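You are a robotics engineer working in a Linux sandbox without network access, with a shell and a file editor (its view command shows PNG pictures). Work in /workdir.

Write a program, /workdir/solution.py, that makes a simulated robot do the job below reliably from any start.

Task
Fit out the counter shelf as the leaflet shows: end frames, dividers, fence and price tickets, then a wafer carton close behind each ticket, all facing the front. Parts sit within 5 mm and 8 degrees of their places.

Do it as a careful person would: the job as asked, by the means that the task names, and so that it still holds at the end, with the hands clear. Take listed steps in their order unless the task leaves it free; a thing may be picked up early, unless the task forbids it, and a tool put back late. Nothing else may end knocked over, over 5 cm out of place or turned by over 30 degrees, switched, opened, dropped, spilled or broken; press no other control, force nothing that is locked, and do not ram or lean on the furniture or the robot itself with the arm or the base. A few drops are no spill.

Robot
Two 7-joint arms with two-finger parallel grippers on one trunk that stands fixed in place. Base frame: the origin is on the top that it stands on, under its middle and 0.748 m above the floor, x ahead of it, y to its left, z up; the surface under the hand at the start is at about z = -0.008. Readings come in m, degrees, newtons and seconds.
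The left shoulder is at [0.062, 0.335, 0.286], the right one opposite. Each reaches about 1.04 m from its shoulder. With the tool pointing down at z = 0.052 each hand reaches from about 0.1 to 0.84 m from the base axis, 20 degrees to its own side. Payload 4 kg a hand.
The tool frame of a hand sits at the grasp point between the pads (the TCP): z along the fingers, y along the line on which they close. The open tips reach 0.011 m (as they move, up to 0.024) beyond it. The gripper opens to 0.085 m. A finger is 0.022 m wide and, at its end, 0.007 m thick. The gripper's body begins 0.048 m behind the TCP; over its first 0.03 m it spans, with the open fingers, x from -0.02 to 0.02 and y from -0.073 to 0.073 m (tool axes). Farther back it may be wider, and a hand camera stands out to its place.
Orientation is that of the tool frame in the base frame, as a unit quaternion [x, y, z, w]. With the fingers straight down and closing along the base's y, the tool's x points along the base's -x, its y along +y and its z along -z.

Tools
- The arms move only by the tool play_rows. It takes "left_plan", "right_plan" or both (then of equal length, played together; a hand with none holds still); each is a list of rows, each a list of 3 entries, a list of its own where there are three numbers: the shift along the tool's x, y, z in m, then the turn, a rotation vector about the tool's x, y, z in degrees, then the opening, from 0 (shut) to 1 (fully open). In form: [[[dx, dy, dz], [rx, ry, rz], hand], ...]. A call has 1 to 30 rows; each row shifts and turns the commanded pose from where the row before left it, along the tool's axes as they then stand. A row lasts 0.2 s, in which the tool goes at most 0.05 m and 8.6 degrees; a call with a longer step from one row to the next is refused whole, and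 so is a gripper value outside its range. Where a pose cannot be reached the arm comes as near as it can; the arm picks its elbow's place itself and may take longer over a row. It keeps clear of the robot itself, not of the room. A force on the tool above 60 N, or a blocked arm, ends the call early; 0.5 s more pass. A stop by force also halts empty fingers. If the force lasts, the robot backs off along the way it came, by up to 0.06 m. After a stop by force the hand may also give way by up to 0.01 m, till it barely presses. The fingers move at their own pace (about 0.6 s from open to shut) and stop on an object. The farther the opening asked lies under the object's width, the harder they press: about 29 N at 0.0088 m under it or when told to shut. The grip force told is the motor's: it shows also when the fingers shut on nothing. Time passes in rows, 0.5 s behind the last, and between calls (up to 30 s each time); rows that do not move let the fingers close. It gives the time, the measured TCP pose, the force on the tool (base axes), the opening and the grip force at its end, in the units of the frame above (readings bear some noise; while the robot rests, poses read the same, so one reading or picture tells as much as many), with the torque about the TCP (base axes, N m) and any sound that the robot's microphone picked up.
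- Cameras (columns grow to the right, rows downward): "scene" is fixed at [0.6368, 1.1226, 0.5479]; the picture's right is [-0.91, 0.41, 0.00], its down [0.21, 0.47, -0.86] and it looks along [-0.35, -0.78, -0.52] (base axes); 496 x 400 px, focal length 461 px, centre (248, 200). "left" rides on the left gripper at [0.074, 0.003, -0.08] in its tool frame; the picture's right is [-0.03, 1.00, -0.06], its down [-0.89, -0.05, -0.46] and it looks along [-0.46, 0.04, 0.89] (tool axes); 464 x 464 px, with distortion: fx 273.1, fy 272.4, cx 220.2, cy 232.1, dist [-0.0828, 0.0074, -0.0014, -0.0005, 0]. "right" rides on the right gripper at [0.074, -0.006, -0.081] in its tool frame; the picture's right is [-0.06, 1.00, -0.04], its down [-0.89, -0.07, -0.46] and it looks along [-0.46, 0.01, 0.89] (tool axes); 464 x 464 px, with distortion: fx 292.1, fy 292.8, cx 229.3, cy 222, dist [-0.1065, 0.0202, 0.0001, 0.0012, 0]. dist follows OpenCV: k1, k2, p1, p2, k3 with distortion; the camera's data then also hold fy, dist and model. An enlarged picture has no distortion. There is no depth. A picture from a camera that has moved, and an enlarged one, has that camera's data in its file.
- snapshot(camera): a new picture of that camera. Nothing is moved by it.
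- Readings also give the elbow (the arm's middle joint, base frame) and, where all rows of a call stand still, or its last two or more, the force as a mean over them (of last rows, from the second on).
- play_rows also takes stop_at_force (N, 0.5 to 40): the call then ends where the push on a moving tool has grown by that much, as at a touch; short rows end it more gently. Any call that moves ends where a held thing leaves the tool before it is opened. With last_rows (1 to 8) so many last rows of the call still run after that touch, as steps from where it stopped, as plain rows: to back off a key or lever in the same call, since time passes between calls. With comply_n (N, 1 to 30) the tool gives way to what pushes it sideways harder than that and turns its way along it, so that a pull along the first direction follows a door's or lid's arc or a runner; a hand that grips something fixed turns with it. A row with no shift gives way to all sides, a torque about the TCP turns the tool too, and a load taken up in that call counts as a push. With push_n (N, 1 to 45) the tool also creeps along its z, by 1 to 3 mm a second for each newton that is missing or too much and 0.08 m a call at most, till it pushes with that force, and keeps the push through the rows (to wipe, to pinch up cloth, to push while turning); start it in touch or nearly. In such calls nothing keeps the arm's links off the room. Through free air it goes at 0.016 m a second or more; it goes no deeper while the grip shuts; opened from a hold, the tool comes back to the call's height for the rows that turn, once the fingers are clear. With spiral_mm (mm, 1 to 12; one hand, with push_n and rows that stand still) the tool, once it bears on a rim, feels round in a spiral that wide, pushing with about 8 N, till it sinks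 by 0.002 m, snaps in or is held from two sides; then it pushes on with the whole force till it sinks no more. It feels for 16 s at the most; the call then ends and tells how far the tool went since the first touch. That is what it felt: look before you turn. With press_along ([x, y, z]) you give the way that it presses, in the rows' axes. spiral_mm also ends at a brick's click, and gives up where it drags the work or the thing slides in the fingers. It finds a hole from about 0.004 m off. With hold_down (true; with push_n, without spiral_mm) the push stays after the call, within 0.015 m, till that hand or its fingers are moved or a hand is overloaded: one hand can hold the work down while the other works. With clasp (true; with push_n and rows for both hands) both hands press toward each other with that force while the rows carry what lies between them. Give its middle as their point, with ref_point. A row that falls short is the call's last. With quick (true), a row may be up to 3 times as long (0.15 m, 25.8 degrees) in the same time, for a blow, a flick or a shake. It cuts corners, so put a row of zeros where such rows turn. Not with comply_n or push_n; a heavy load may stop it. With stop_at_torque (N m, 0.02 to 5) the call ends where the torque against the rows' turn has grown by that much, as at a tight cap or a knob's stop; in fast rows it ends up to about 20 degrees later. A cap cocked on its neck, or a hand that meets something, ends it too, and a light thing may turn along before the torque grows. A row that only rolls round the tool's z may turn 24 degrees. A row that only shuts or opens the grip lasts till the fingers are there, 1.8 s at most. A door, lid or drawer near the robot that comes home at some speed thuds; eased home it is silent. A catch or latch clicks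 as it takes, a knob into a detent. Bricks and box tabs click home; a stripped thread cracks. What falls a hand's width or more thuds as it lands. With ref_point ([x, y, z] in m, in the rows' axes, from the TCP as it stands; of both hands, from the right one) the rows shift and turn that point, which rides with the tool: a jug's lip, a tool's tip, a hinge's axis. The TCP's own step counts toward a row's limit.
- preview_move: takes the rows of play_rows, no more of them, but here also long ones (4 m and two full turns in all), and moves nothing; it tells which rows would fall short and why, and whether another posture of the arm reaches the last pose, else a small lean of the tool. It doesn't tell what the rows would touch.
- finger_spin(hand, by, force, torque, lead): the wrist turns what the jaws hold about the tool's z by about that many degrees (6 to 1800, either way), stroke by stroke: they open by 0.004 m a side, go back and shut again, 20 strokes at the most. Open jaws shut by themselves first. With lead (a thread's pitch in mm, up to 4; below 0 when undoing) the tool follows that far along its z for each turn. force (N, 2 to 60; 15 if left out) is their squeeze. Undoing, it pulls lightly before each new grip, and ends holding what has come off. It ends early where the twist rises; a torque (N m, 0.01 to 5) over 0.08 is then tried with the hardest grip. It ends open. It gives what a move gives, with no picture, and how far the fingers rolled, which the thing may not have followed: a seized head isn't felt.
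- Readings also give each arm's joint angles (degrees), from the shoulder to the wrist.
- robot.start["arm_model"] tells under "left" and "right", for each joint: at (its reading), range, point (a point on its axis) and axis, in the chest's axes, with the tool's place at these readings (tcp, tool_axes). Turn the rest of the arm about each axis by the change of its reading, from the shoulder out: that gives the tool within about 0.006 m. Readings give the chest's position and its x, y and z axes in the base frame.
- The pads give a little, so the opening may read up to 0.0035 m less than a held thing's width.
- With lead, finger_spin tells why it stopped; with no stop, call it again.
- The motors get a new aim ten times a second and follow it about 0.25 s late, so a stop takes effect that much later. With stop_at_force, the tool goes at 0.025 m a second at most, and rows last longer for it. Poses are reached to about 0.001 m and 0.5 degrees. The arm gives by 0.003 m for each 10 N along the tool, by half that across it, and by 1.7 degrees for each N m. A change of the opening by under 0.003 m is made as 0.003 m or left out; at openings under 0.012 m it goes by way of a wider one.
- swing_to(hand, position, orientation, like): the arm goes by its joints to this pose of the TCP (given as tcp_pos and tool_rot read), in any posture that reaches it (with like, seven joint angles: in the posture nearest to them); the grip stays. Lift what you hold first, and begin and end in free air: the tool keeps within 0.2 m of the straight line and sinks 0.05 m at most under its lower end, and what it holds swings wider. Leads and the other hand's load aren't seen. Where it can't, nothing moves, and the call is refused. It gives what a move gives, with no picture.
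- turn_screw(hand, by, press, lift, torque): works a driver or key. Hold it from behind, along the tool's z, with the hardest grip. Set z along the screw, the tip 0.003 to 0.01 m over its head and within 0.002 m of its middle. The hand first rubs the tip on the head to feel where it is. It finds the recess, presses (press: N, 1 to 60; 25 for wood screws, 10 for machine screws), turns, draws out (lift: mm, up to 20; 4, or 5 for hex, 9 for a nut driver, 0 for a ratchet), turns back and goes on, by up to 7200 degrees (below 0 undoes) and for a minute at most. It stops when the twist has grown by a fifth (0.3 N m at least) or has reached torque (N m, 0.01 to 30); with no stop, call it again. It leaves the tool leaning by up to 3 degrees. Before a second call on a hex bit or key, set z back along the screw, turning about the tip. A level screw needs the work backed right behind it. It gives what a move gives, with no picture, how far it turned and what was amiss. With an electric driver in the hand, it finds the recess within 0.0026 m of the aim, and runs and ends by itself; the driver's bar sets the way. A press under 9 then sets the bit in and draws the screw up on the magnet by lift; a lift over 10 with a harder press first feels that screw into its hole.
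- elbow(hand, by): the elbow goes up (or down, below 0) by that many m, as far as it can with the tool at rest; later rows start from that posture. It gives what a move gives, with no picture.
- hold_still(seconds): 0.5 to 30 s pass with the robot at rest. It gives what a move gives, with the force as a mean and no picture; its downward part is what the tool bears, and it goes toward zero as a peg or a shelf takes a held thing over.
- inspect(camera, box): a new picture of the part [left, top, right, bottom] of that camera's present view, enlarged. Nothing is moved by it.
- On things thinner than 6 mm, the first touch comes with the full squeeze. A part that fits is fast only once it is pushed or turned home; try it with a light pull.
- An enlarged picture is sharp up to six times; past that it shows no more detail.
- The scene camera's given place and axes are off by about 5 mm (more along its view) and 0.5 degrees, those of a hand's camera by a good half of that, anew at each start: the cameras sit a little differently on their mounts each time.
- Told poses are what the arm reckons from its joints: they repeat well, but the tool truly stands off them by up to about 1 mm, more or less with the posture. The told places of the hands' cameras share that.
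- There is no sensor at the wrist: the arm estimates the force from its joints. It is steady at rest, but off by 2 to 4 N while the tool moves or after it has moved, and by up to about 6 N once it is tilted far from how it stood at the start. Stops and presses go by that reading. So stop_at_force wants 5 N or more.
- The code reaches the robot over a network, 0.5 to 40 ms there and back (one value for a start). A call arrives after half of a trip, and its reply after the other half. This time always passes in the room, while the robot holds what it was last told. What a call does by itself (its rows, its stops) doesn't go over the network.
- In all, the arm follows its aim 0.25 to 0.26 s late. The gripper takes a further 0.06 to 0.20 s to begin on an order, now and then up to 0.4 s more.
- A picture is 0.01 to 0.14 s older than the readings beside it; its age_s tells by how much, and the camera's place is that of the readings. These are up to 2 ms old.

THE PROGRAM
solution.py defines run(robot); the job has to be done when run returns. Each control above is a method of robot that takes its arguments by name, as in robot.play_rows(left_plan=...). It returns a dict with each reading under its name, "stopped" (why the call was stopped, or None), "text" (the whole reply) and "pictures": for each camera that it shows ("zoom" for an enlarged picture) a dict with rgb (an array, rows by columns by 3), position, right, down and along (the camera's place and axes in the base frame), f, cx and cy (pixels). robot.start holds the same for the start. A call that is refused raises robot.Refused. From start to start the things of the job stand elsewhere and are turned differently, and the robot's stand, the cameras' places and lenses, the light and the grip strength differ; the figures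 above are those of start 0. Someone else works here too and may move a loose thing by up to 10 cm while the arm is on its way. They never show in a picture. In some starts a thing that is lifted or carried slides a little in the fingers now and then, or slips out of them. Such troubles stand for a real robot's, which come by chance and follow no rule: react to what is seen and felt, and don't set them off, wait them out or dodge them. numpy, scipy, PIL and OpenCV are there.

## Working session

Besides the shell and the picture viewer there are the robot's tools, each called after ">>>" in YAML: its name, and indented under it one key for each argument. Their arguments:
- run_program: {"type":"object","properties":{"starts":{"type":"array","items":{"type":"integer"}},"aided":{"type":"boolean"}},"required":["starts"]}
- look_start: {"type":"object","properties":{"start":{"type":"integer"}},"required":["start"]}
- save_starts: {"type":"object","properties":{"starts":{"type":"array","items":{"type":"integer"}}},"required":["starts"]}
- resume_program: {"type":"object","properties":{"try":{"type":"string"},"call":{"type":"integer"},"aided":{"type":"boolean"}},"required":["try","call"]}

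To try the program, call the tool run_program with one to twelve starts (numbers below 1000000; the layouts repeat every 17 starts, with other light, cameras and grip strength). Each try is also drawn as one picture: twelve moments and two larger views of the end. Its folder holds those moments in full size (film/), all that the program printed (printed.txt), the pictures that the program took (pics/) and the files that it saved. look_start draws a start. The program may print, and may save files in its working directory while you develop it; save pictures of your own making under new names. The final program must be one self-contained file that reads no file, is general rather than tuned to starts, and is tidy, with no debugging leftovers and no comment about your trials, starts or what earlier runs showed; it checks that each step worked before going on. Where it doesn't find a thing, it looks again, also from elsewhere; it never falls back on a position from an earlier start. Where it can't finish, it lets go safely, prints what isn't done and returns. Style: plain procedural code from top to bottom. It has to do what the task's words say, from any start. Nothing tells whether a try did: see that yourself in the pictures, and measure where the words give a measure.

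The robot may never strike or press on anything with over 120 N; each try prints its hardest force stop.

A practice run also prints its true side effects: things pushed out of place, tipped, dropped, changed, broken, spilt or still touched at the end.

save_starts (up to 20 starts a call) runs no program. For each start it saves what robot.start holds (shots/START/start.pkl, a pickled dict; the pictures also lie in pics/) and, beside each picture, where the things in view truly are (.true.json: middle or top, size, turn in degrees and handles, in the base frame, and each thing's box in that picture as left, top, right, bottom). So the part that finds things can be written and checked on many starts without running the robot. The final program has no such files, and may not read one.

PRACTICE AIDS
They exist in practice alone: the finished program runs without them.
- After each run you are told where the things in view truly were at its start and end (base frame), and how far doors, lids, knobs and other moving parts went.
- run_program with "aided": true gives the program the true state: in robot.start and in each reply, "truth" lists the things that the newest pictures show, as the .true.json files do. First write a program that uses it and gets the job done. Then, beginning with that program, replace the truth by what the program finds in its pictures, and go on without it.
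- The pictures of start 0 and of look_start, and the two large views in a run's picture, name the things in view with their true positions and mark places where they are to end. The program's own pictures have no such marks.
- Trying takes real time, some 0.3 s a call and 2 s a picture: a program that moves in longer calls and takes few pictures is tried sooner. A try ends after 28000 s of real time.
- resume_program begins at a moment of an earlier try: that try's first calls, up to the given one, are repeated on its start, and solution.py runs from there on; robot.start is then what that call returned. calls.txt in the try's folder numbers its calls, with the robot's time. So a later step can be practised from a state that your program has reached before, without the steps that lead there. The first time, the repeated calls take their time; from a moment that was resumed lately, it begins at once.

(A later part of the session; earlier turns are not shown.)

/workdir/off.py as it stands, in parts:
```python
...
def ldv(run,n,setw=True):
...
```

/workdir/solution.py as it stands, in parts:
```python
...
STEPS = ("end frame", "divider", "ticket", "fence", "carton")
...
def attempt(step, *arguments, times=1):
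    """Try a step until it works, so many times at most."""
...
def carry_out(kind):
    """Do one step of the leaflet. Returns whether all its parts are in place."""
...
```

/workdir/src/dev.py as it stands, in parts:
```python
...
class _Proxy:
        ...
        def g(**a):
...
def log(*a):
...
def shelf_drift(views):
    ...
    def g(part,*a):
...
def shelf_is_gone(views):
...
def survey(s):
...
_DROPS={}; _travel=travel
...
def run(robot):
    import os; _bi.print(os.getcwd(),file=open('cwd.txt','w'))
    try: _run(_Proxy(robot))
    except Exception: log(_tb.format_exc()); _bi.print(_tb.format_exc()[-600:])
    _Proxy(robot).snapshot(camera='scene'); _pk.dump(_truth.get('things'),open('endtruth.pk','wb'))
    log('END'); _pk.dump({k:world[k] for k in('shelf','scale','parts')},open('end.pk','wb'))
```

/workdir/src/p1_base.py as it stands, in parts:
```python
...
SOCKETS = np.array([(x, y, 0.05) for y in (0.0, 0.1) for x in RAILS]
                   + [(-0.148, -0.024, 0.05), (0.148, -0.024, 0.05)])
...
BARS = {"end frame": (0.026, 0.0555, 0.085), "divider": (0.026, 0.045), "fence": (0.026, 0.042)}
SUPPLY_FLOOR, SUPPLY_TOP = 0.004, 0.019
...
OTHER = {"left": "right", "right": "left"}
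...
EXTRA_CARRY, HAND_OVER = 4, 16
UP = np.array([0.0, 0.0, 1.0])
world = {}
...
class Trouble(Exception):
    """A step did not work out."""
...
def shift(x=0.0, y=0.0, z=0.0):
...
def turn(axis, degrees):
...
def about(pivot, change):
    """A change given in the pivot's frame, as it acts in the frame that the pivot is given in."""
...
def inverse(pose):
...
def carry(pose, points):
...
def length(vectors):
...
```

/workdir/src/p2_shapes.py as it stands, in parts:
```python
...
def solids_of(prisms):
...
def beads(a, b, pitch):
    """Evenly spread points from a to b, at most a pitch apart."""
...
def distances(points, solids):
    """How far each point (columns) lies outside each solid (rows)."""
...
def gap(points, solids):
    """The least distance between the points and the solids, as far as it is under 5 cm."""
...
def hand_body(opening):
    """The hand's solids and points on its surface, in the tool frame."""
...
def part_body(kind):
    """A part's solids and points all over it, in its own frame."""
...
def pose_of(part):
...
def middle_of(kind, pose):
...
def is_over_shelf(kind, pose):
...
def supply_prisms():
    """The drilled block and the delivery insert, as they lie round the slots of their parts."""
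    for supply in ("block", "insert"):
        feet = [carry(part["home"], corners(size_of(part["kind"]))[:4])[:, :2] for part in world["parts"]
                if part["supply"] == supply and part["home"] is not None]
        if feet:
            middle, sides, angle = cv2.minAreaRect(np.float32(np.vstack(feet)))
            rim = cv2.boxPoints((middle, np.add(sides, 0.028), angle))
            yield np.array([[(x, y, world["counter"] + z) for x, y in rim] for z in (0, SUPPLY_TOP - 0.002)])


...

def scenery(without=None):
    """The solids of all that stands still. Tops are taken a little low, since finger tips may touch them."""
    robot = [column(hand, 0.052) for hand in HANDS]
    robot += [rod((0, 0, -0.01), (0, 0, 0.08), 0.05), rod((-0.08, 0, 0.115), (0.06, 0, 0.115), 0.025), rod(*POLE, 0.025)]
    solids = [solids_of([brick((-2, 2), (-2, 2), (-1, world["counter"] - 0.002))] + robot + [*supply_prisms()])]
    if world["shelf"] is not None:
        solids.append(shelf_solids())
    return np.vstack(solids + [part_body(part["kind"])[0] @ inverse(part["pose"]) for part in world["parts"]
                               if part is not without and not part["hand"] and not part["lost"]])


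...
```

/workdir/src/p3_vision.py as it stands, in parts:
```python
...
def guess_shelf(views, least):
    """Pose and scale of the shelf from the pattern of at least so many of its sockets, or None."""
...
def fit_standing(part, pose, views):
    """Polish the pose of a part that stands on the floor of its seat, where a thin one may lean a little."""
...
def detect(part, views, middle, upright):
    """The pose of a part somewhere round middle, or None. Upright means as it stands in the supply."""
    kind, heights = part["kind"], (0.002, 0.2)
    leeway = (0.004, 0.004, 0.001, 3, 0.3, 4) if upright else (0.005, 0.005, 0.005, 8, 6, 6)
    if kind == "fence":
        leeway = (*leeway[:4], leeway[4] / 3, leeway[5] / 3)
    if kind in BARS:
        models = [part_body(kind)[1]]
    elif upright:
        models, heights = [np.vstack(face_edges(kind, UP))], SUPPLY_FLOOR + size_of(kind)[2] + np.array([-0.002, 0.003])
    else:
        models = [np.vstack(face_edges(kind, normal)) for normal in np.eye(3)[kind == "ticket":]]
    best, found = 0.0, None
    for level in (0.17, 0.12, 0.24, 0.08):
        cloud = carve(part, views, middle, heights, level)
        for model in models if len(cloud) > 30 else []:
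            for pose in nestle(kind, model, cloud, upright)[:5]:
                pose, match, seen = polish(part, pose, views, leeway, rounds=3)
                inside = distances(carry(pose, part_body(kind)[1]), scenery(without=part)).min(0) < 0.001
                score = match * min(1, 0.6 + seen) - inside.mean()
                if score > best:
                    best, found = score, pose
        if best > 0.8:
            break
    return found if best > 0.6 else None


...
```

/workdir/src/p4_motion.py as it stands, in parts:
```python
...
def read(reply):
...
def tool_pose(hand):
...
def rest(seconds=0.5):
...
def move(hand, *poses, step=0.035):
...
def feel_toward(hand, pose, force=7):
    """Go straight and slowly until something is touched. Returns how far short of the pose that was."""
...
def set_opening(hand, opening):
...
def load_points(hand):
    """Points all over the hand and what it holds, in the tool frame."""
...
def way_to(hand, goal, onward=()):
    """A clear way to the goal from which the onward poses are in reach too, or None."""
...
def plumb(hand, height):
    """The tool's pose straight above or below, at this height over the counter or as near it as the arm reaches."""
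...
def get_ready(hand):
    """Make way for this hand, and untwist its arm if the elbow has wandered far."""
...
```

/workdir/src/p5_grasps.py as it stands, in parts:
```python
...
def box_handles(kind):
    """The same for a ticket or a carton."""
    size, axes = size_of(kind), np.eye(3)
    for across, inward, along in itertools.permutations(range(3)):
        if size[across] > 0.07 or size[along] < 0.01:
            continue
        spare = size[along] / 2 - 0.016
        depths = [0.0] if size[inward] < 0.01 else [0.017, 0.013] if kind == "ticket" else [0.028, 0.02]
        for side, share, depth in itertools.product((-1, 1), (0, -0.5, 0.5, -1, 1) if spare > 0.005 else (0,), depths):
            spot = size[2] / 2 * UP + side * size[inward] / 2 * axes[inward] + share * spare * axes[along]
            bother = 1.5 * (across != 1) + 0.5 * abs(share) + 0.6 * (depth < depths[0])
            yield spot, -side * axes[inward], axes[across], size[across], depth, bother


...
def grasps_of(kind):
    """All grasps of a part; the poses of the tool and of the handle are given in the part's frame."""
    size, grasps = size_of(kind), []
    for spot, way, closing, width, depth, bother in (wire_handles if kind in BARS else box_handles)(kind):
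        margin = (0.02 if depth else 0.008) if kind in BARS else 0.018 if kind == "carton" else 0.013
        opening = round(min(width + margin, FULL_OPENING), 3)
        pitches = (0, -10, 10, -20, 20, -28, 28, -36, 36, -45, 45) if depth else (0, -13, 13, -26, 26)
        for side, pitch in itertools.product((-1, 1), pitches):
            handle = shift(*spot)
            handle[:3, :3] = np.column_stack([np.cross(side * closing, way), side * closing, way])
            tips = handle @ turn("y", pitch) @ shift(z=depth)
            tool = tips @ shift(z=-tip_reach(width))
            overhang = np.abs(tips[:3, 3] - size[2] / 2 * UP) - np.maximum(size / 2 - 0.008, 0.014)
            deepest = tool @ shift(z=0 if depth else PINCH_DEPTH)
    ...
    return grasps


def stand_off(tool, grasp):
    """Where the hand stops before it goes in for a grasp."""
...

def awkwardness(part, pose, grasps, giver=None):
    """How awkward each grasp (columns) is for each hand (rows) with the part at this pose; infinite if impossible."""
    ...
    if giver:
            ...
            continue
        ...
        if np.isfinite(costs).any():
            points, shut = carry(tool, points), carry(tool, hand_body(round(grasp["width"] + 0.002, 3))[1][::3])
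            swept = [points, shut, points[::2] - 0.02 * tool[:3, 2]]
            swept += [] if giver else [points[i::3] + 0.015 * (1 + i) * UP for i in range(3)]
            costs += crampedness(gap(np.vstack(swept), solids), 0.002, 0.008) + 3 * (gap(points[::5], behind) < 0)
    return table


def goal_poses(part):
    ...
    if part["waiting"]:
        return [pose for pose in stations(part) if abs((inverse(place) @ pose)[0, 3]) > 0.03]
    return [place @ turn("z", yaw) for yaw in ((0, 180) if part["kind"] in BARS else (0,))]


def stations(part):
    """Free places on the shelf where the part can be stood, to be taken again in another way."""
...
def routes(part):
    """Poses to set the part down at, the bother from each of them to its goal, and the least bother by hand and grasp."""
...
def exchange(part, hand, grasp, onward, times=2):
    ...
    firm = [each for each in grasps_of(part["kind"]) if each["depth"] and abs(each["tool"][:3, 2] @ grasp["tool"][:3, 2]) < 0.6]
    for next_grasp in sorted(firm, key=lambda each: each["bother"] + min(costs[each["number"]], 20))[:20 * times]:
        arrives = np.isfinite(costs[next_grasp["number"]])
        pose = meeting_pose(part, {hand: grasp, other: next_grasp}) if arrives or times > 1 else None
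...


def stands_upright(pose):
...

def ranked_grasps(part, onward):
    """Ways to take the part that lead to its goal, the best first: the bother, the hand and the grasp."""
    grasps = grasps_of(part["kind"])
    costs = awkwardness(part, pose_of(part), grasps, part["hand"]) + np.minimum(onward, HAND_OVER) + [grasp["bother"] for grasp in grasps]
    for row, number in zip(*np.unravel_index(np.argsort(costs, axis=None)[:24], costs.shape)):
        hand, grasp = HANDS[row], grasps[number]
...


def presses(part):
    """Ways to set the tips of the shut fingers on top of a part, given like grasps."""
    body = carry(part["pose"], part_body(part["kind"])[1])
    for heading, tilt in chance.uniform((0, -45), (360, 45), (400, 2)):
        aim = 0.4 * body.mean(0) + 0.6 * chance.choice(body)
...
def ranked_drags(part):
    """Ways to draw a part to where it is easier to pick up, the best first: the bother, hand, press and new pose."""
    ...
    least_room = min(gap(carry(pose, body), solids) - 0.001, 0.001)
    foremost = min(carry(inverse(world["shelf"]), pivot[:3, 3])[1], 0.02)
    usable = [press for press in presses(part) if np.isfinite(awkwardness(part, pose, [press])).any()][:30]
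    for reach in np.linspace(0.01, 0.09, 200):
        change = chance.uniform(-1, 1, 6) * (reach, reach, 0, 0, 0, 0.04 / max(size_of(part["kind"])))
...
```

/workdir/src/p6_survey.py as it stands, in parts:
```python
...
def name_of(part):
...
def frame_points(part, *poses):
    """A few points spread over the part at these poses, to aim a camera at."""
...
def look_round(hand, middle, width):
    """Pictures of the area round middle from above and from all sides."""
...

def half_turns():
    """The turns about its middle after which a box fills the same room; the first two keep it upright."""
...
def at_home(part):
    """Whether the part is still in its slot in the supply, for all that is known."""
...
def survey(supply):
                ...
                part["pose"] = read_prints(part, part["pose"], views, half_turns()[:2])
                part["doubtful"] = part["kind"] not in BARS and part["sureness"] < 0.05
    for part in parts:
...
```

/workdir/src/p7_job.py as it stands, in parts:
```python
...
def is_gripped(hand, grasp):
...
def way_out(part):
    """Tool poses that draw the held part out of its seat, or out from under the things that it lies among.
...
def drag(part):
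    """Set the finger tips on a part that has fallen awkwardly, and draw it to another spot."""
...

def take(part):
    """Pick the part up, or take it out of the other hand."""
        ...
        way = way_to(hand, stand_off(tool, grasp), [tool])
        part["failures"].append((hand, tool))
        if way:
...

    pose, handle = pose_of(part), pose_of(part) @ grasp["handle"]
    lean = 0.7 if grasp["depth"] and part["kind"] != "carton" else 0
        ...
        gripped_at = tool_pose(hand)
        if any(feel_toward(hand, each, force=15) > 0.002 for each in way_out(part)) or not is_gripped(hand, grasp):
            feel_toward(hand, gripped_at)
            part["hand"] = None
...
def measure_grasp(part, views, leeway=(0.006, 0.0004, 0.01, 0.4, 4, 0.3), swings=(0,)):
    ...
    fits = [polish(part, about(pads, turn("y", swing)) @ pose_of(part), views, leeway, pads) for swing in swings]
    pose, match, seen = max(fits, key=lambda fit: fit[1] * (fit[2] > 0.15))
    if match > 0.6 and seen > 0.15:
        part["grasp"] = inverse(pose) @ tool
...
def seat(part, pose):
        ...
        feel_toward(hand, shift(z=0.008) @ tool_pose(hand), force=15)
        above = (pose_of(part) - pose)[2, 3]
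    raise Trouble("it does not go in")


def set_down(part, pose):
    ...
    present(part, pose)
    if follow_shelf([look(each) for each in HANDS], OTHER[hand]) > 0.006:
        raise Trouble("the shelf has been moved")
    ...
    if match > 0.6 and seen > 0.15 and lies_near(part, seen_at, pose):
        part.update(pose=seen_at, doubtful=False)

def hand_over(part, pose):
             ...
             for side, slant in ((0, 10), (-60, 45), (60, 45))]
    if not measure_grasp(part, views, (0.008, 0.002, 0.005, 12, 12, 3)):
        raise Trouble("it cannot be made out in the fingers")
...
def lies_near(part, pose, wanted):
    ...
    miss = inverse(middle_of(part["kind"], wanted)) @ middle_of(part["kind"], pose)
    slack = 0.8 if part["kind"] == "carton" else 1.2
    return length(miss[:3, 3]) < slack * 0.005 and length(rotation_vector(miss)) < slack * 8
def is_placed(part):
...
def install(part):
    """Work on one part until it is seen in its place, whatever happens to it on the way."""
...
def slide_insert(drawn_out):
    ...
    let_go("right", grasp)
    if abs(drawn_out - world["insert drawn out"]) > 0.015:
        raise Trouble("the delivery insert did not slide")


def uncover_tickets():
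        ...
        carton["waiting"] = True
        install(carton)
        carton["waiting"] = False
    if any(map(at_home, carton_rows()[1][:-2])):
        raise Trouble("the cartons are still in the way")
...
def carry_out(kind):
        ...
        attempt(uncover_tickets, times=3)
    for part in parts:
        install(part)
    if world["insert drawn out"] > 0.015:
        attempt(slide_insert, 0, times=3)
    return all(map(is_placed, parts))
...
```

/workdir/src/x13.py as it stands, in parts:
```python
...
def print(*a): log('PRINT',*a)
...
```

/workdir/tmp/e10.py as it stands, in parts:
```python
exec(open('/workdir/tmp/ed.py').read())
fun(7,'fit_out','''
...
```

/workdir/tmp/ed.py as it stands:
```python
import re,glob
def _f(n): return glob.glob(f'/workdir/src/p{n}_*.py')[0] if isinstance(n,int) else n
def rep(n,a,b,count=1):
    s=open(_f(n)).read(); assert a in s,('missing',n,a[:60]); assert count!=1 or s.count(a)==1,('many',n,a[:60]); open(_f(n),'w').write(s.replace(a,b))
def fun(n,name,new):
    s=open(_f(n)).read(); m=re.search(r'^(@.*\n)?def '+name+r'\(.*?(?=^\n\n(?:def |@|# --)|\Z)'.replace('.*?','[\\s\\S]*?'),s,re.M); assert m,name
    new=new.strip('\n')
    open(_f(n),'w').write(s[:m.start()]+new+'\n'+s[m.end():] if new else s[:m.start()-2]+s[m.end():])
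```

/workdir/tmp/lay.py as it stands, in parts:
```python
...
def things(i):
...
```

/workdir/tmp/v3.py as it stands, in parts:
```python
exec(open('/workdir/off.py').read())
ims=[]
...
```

View /workdir/tmp/a.png

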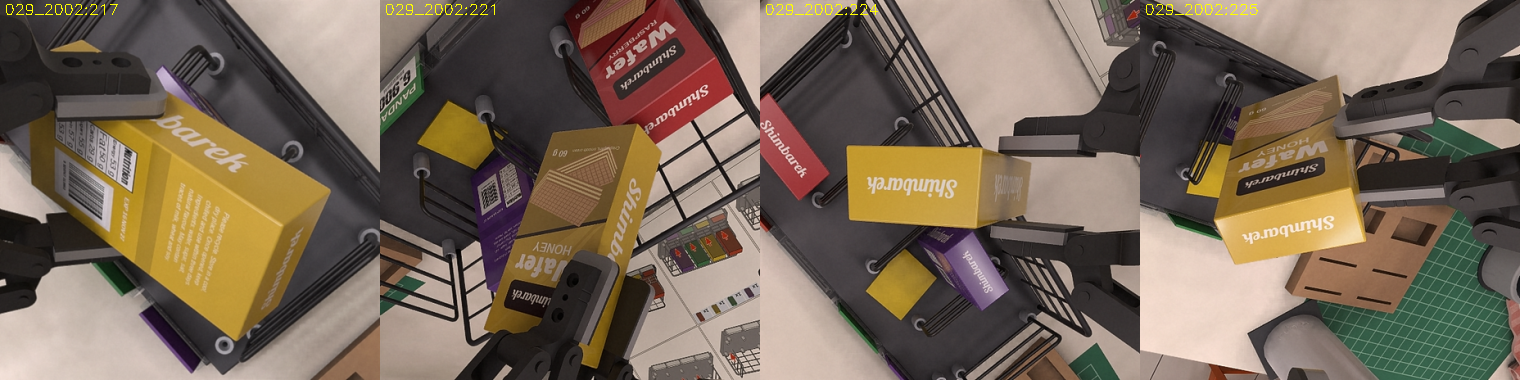

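```bash
cd /workdir; cat > tmp/e.py <<'E'
exec(open('/workdir/tmp/ed.py').read())
# shapes
rep(2,'for z in (0, SUPPLY_TOP - 0.002)])','for z in (0, world["scale"] * SUPPLY_TOP - 0.002)])')
rep(2,'''def scenery(without=None):''','''def other_parts(without):
    """The solids of the parts that stand or lie about."""
    return np.vstack([solids_of([])] + [part_body(part["kind"])[0] @ inverse(part["pose"]) for part in world["parts"]
                                        if part is not without and not part["hand"] and not part["lost"]])


def scenery(without=None):''')
rep(2,'''    return np.vstack(solids + [part_body(part["kind"])[0] @ inverse(part["pose"]) for part in world["parts"]
                               if part is not without and not part["hand"] and not part["lost"]])''','''    return np.vstack(solids + [other_parts(without)])''')
# vision
rep(3,'''                inside = distances(carry(pose, part_body(kind)[1]), scenery(without=part)).min(0) < 0.001
''','''                body = carry(pose, part_body(kind)[1])
                inside = (distances(body, scenery(without=part)) < 0.001).any(0)
                inside |= (distances(body, other_parts(part)) < 0.004).any(0) & (kind in BARS)
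''')
# grasps
rep(5,'''        depths = [0.0] if size[inward] < 0.01 else [0.017, 0.013] if kind == "ticket" else [0.028, 0.02]
''','''        depths = {"ticket": ([0.017, 0.013], [0.0]), "carton": ([0.028, 0.02], [0.022, 0.014])}[kind][inward == 1]
''')
rep(5,'''        margin = (0.02 if depth else 0.008) if kind in BARS else 0.018 if kind == "carton" else 0.013
''','''        margin = {"ticket": 0.013, "carton": 0.018}.get(kind, 0.02) if depth and closing[1] else 0.008
''')
rep(5,'def awkwardness(part, pose, grasps, giver=None):','def awkwardness(part, pose, grasps, giver=None, least_room=0.002):')
rep(5,'''            points, shut = carry(tool, points), carry(tool, hand_body(round(grasp["width"] + 0.002, 3))[1][::3])
''','''            tool = tool @ shift(z=0 if grasp["depth"] else -0.0015)
            points, shut = carry(tool, points), carry(tool, hand_body(round(grasp["width"] + 0.002, 3))[1][::3])
''')
rep(5,'solids), 0.002, 0.008) + 3','solids), least_room, 0.008) + 3')
rep(5,'def ranked_grasps(part, onward):','def ranked_grasps(part, onward, least_room):')
rep(5,'''    costs = awkwardness(part, pose_of(part), grasps, part["hand"]) + np.minimum(onward, HAND_OVER) + [grasp["bother"] for grasp in grasps]
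''','''    costs = awkwardness(part, pose_of(part), grasps, part["hand"], least_room)
    costs += np.minimum(onward, HAND_OVER) + [grasp["bother"] for grasp in grasps]
''')
rep(5,'pivot[:3, 3])[1], 0.02)','pivot[:3, 3])[1], -0.03)')
rep(5,'for reach in np.linspace(0.01, 0.09, 200):','for reach in np.linspace(0.09, 0.01, 600):')
# survey
fun(6,'follow_shelf','''
def stands_as_before(part, views):
    pose, match, seen = fit_standing(part, part["pose"], views)
    return match > 0.7 and seen > 0.15 and length(frame_points(part, pose - part["pose"])).mean() < 0.003


def follow_shelf(views, free_hand):
    """Check on the pictures where the shelf stands, with all that is on it. Returns how far it has shifted."""
    before = world["shelf"]
    load = [part for part in world["parts"] if not part["lost"] and is_over_shelf(part["kind"], part["pose"])]
    if not views or (shelf_is_gone(views) and not any(stands_as_before(part, views) for part in load if not part["hand"])):
        views = look_round(free_hand, carry(before, (0, 0.04, 0)), 0.36)
        if shelf_is_gone(views):
            found = guess_shelf(views, least=7)
            if not found:
                raise Trouble("the shelf was not found")
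            world["shelf"] = found[0]
    drift = shelf_drift(views)
    if drift is not None and (world["shelf"] is not before or length(carry(drift, SOCKETS) - SOCKETS).mean() > 0.0018):
        world["shelf"] = world["shelf"] @ drift
    for part in load:
        part["pose"] = world["shelf"] @ inverse(before) @ part["pose"]
    return length(carry(world["shelf"] - before, SOCKETS)).max()
''')
rep(6,'''part["doubtful"] = part["kind"] not in BARS and part["sureness"] < 0.05''','''part["doubtful"] = is_unread(part)''')
rep(6,'''def half_turns():''','''def is_unread(part):
    """Whether the prints seen so far leave it open which way round the part is."""
    return part["kind"] not in BARS and part["sureness"] < 0.05


def half_turns():''')
# job
fun(7,'way_out','''
def loosened(part):
    """The tool's pose from which the held part can be lifted, out of its seat or from among other things.

    Legs that lean in their holes would jam and lift the block, so they are set plumb.
    """
    tool, pose = tool_pose(part["hand"]), pose_of(part)
    lean = np.degrees(np.arcsin(np.clip(pose[2, 1], -1, 1)))
    if abs(lean) < 12:
        return about(pose @ shift(z=0.008), turn("x", -lean if part["kind"] in BARS and stands_upright(pose) else 0)) @ tool
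    points, solids = carry(tool, load_points(part["hand"])), scenery()

    def room(*ends):
        return [min(gap(points + step, solids), 0.005) for step in beads(*ends, 0.005)]

    def merit(aside):
        return min(room(aside + 0.01 * UP, aside + 0.12 * UP)) + np.mean(room(aside / 3, aside)) - 0.05 * length(aside[:2])

    asides = [carry(turn("z", angle), step) for angle in range(0, 360, 45) for step in ((0.012, 0, 0.008), (0.035, 0, 0.02))]
    return shift(*max([0.012 * UP] + (asides if merit(0.012 * UP) < 0.008 else []), key=merit)) @ tool
''')
rep(7,'''        if any(feel_toward(hand, each, force=15) > 0.002 for each in way_out(part)) or not is_gripped(hand, grasp):
''','''        feel_toward(hand, loosened(part))
        if feel_toward(hand, shift(z=0.028) @ tool_pose(hand), force=15) > 0.002 or not is_gripped(hand, grasp):
''')
s=open('/workdir/src/p7_job.py').read()
a=s.index('def take(part):'); b=s.index('    pose, handle = pose_of(part), pose_of(part) @ grasp["handle"]')
s=s[:a]+'''def approach(part):
    """Bring a hand to just short of the part. Returns the hand and its grasp.

    A fallen part that leaves the fingers too little room is by turns tried all the same and drawn to another spot.
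    """
    onward, fallen = routes(part)[2], not part["hand"] and not at_home(part)
    for least_room in (0.002,) if part.pop("squeezed in", False) else (0.002, -0.001):
        for _, hand, grasp in ranked_grasps(part, onward, least_room):
            tool = pose_of(part) @ grasp["tool"]
            if not part["hand"]:
                get_ready(hand)
            set_opening(hand, grasp["opening"])
            way = way_to(hand, stand_off(tool, grasp), [tool])
            part["failures"].append((hand, tool))
            if way:
                part["squeezed in"] = fallen and least_room < 0
                move(hand, *way)
                rest()
                return hand, grasp
    if fallen and np.isfinite(onward).any():
        drag(part)
    raise Trouble("no hand could get at it")


def take(part):
    """Pick the part up, or take it out of the other hand."""
    hand, grasp = approach(part)
    giver, tool = part["hand"], pose_of(part) @ grasp["tool"]
'''+s[b:]
open('/workdir/src/p7_job.py','w').write(s)
rep(7,'''    pose, match, seen = max(fits, key=lambda fit: fit[1] * (fit[2] > 0.15))
''','''    pose, match, seen = max(fits, key=lambda fit: (fit[1] + 0.08 * (fit is fits[len(fits) // 2])) * (fit[2] > 0.15))
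''')
rep(7,'(0.008, 0.002, 0.005, 12, 12, 3)):','(0.008, 0.002, 0.008, 12, 12, 3), range(-90, 91, 30)):')
rep(7,'''        part.update(pose=seen_at, doubtful=False)''','''        part.update(pose=seen_at, doubtful=is_unread(part))''')
rep(7,'''        above = (pose_of(part) - pose)[2, 3]
    raise Trouble("it does not go in")''','''        above = (pose_of(part) - pose)[2, 3]
    follow_shelf([], OTHER[hand])
    raise Trouble("it does not go in")''')
rep(7,'''    slack = 0.8 if part["kind"] == "carton" else 1.2''','''    slack = 0.8 if part["kind"] == "carton" and not part["waiting"] else 1.2''')
rep(7,'''    if abs(drawn_out - world["insert drawn out"]) > 0.015:
''','''    if abs(drawn_out - world["insert drawn out"]) > 0.015:
        survey("insert")
''')
E
python3 tmp/e.py; cat > tmp/w5.py <<'E'
exec(open('/workdir/off.py').read())
for a in sys.argv[1:]:
    run,n,i=a.split(':'); ldv(run.replace('_','_start'),int(n)); p=world['parts'][int(i)]; p['failures']=[]; grasps_of.cache_clear(); part_body.cache_clear()
    t=time.time(); on=routes(p)[2]; print(a,name_of(p),(inverse(world['shelf'])@middle_of(p['kind'],p['pose']))[:3,3].round(3),len(grasps_of(p['kind'])),'routes %.1fs'%(time.time()-t))
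    for l in (0.002,-0.001):
        t=time.time(); r=list(itertools.islice(ranked_grasps(p,on,l),3)); print('  ',l,[(round(c,1),h,round(g['width'],3),g['depth']) for c,h,g in r],'%.1fs'%(time.time()-t))
    if not r:
        t=time.time(); d=ranked_drags(p); print('   drags',len(d),[(round(c,1),h,(inverse(world['shelf'])@middle_of(p['kind'],g))[:3,3].round(3)) for c,h,_,g in d[:3]],'%.1fs'%(time.time()-t))
E
timeout 500 python3 tmp/w5.py 029_2002:173:9 029_2006:217:11 029_2006:232:11 029_2002:140:8 028_213:97:2 2>&1 | sed 's/np.float64//g; s/array//g'
```

```text
029_2002:173:9 fence [-0.309  0.073  0.019] 322 routes 1.8s
   0.002 [((20.0), 'left', (0.032), 0.0), ((20.2), 'left', (0.032), 0.0), ((20.7), 'left', (0.032), 0.0)] 0.1s
   -0.001 [((19.5), 'left', (0.032), 0.0), ((19.6), 'left', (0.032), 0.0), ((20.2), 'left', (0.032), 0.0)] 0.1s
029_2006:217:11 yellow carton [ 0.194 -0.045  0.033] 1216 routes 5.2s
   0.002 [] 0.2s
   -0.001 [] 0.2s
   drags 1 [((26.1), 'left', ([ 0.195, -0.04 ,  0.033]))] 2.3s
029_2006:232:11 yellow carton [ 0.197 -0.019  0.033] 1216 routes 5.4s
   0.002 [] 0.3s
   -0.001 [((21.6), 'right', (0.058), 0.022), ((21.8), 'right', (0.058), 0.022), ((22.5), 'right', (0.058), 0.014)] 0.2s
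029_2002:140:8 yellow ticket [0.037 0.011 0.028] 1024 routes 1.5s
   0.002 [] 0.3s
   -0.001 [] 0.3s
   drags 0 [] 2.9s
028_213:97:2 divider [-0.024 -0.078  0.019] 560 routes 0.8s
   0.002 [] 0.6s
   -0.001 [] 0.6s
   drags 3 [((1.1), 'left', ([-0.041, -0.078,  0.019])), ((1.1), 'left', ([-0.018, -0.074,  0.019])), ((1.3), 'left', ([-0.088, -0.077,  0.019]))] 2.5s
```

```bash
cd /workdir; timeout 250 python3 tmp/t2.py 028_start213 97 2 | head -12; cat > tmp/w6.py <<'E'
exec(open('/workdir/off.py').read())
ldv('029_start2002',140); p=world['parts'][8]; p['failures']=[]; pose=p['pose']
U=[pr for pr in presses(p) if np.isfinite(awkwardness(p,pose,[pr])).any()]; print(len(U))
S=scenery(p); body=part_body('ticket')[1]; print(gap(carry(pose,body),S),(inverse(world['shelf'])@middle_of('ticket',pose)).round(3),world['scale'])
for q in world['parts']:
    if q['kind']=='carton': print(name_of(q),(inverse(world['shelf'])@q['pose'])[:3,3].round(3))
E
python3 tmp/w6.py
```

```text
divider [[-0.908  0.311  0.28  -0.024]
 [-0.257  0.113 -0.96  -0.078]
 [-0.331 -0.944 -0.023  0.019]]
finite [36  0]
18.1 4 0.0 [-24.0, 0.0, 59.0] [65.0, 22.0, -29.0] [0.9, inf] [False]
18.1 4 0.0 [-24.0, 0.0, 59.0] [-115.0, -22.0, 29.0] [1.6, inf] [False]
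15.1 18 0.0 [12.0, 0.0, 52.0] [54.0, 6.0, -1.0] [0.2, inf] [False]
15.1 18 0.0 [12.0, 0.0, 52.0] [-126.0, -6.0, 1.0] [inf, inf] []
14.9 18 0.0 [12.0, 0.0, 52.0] [54.0, -7.0, -1.0] [inf, inf] []
14.9 18 0.0 [12.0, 0.0, 52.0] [-126.0, 7.0, 1.0] [inf, inf] []
14.3 18 0.0 [0.0, 0.0, 52.0] [54.0, 32.0, -1.0] [0.8, inf] [False]
14.3 18 0.0 [0.0, 0.0, 52.0] [-126.0, -32.0, 1.0] [inf, inf] []
2
0.0006633159 [[ 0.063 -0.    -0.998  0.037]
 [-0.998 -0.    -0.063  0.011]
 [-0.     1.    -0.     0.028]
 [ 0.     0.     0.     1.   ]] 0.9266471775422618
red carton [0.108 0.06  0.028]
yellow carton [0.23  0.167 0.004]
green carton [0.312 0.174 0.003]
purple carton [0.035 0.061 0.029]
```

```bash
cd /workdir; cat > tmp/e.py <<'E'
exec(open('/workdir/tmp/ed.py').read())
rep(5,'''    for next_grasp in sorted(firm, key=lambda each: each["bother"] + min(costs[each["number"]], 20))[:20 * times]:
''','''    firm.sort(key=lambda each: each["bother"] + min(costs[each["number"]], 20))
    for next_grasp in firm[:20] + firm[20::5]:
''')
rep(5,'''        return [pose for pose in stations(part) if abs((inverse(place) @ pose)[0, 3]) > 0.03]
''','''        fallen = [middle_of(other["kind"], other["pose"]) for other in world["parts"]
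                  if other is not part and not other["lost"] and not stands_upright(other["pose"])]
        return [pose for pose in stations(part) if abs((inverse(place) @ pose)[0, 3]) > 0.03
                and all(length((pose - each)[:2, 3]) > 0.08 for each in fallen)]
''')
rep(7,'''        install(carton)
        carton["waiting"] = False
''','''        install(carton)
''')
rep(7,'''    for part in parts:
        install(part)
    if world''','''    for part in parts:
        part["waiting"] = False
        install(part)
    if world''')
rep(7,'''    A fallen part that leaves the fingers too little room is by turns tried all the same and drawn to another spot.
    """
''','''    A fallen part that leaves the fingers too little room is by turns tried all the same and drawn to another spot,
    once the cartons that wait beside it are out of the way.
    """
''')
rep(7,'''    if fallen and np.isfinite(onward).any():
        drag(part)
''','''    neighbours = [other for other in world["parts"] if other["waiting"] and not part["waiting"] and not is_placed(other)]
    for carton in neighbours:
        install(carton)
        carton["waiting"] = is_placed(carton)
    if fallen and not neighbours and np.isfinite(onward).any():
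        drag(part)
''')
rep(5,'(400, 2)):','(1000, 2)):')
rep(5,'''    usable = [press for press in presses(part) if np.isfinite(awkwardness(part, pose, [press])).any()][:30]
''','''    usable = [*itertools.islice((press for press in presses(part) if np.isfinite(awkwardness(part, pose, [press])).any()), 30)]
''')
E
python3 tmp/e.py; timeout 500 python3 tmp/w5.py 029_2006:217:11 029_2002:140:8 028_213:97:2 029_1003:137:4 2>&1 | sed 's/np.float64//g; s/array//g'; cat > tmp/w6.py <<'E'
exec(open('/workdir/off.py').read())
ldv('029_start2002',140); p=world['parts'][8]; p['failures']=[]; world['parts'][13]['lost']=True
on=routes(p)[2]
for l in (0.002,-0.001): print([(round(c,1),h,round(g['width'],3),g['depth']) for c,h,g in itertools.islice(ranked_grasps(p,on,l),3)])
V=[ldv('029_start1003',n) for n in range(138,144)]; p=world['parts'][4]; part_body.cache_clear(); print(p['lost'])
P=detect(p,V,p['pose'][:3,3],False); print(P if P is None else middle_of('divider',P).round(3))
E
python3 tmp/w6.py
```

```text
029_2006:217:11 yellow carton [ 0.194 -0.045  0.033] 1216 routes 5.3s
   0.002 [] 0.2s
   -0.001 [] 0.2s
   drags 2 [((25.3), 'right', ([ 0.198, -0.035,  0.033])), ((25.7), 'right', ([ 0.196, -0.042,  0.033]))] 1.7s
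029_2002:140:8 yellow ticket [0.037 0.011 0.028] 1024 routes 1.3s
   0.002 [] 0.3s
   -0.001 [] 0.2s
   drags 25 [((26.8), 'left', ([ 0.032, -0.008,  0.028])), ((26.9), 'left', ([ 0.037, -0.005,  0.028])), ((27.0), 'left', ([ 0.034, -0.005,  0.028]))] 12.5s
028_213:97:2 divider [-0.024 -0.078  0.019] 560 routes 0.6s
   0.002 [((20.3), 'left', (0.018), 0.0), ((20.7), 'left', (0.018), 0.0), ((20.7), 'left', (0.018), 0.0)] 0.2s
   -0.001 [((20.3), 'left', (0.018), 0.0), ((20.7), 'left', (0.018), 0.0), ((20.7), 'left', (0.018), 0.0)] 0.2s
029_1003:137:4 divider [-0.08  -0.026  0.03 ] 456 routes 0.6s
   0.002 [((21.0), 'left', (0.036), 0.0), ((21.4), 'left', (0.036), 0.0), ((22.4), 'left', (0.018), 0.0)] 0.2s
   -0.001 [((20.4), 'left', (0.036), 0.0), ((20.6), 'left', (0.036), 0.0), ((21.1), 'left', (0.036), 0.0)] 0.2s
[(np.float64(18.8), 'left', np.float64(0.056), 0.0), (np.float64(19.0), 'left', np.float64(0.056), 0.0), (np.float64(19.0), 'left', np.float64(0.056), 0.0)]
[(np.float64(18.3), 'left', np.float64(0.056), 0.0), (np.float64(18.6), 'left', np.float64(0.056), 0.0), (np.float64(18.6), 'left', np.float64(0.056), 0.0)]
True
[[ 0.04   0.004 -0.999  0.337]
 [ 0.999  0.019  0.04   0.401]
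 [ 0.019 -1.    -0.004  0.024]
 [ 0.     0.     0.     1.   ]]
```

```bash
cd /workdir; cat > src/x13.py <<'E'

import os as _os
_S=int(_os.getcwd().split('start')[-1]); _R=np.random.default_rng(_S)
def print(*a): log('PRINT',*a)
if 2000<=_S<3000:
    _DROPS.update({i:[_R.uniform(0.1,1.0)] for i in (2+_R.integers(3),5+_R.integers(2),7+_R.integers(2),9,10+_R.integers(2),12+_R.integers(2))}); _LIMIT=2500
    def fit_out():
        attempt(measure_shelf,times=4)
        for supply in ("insert","block"): attempt(survey,supply,times=2)
        for kind in STEPS: carry_out(kind)
E
sed -i 's/_bi.print(_tb.format_exc()\[-600:\])/_bi.print(_tb.format_exc()[-60:])/' src/dev.py
cat src/p[0-9]_*.py src/dev.py src/x13.py > solution.py; timeout 500 python3 tmp/f3.py 3 2>&1 | tail -3 | cut -c1-600
```

```text
3 e:L>-156 | e:L>156 | d:L>-78 | d:L>0 | d:L>78 | c:WR>117 | c:WL>-117 | t:R>117 | t:R(-10)>39 | t:L(-10)>-117 | t:L(20)>-39 | f:L>0 | c:L>-117 | c:L>-39 | c:L>39 | c:L>117 691 96
```

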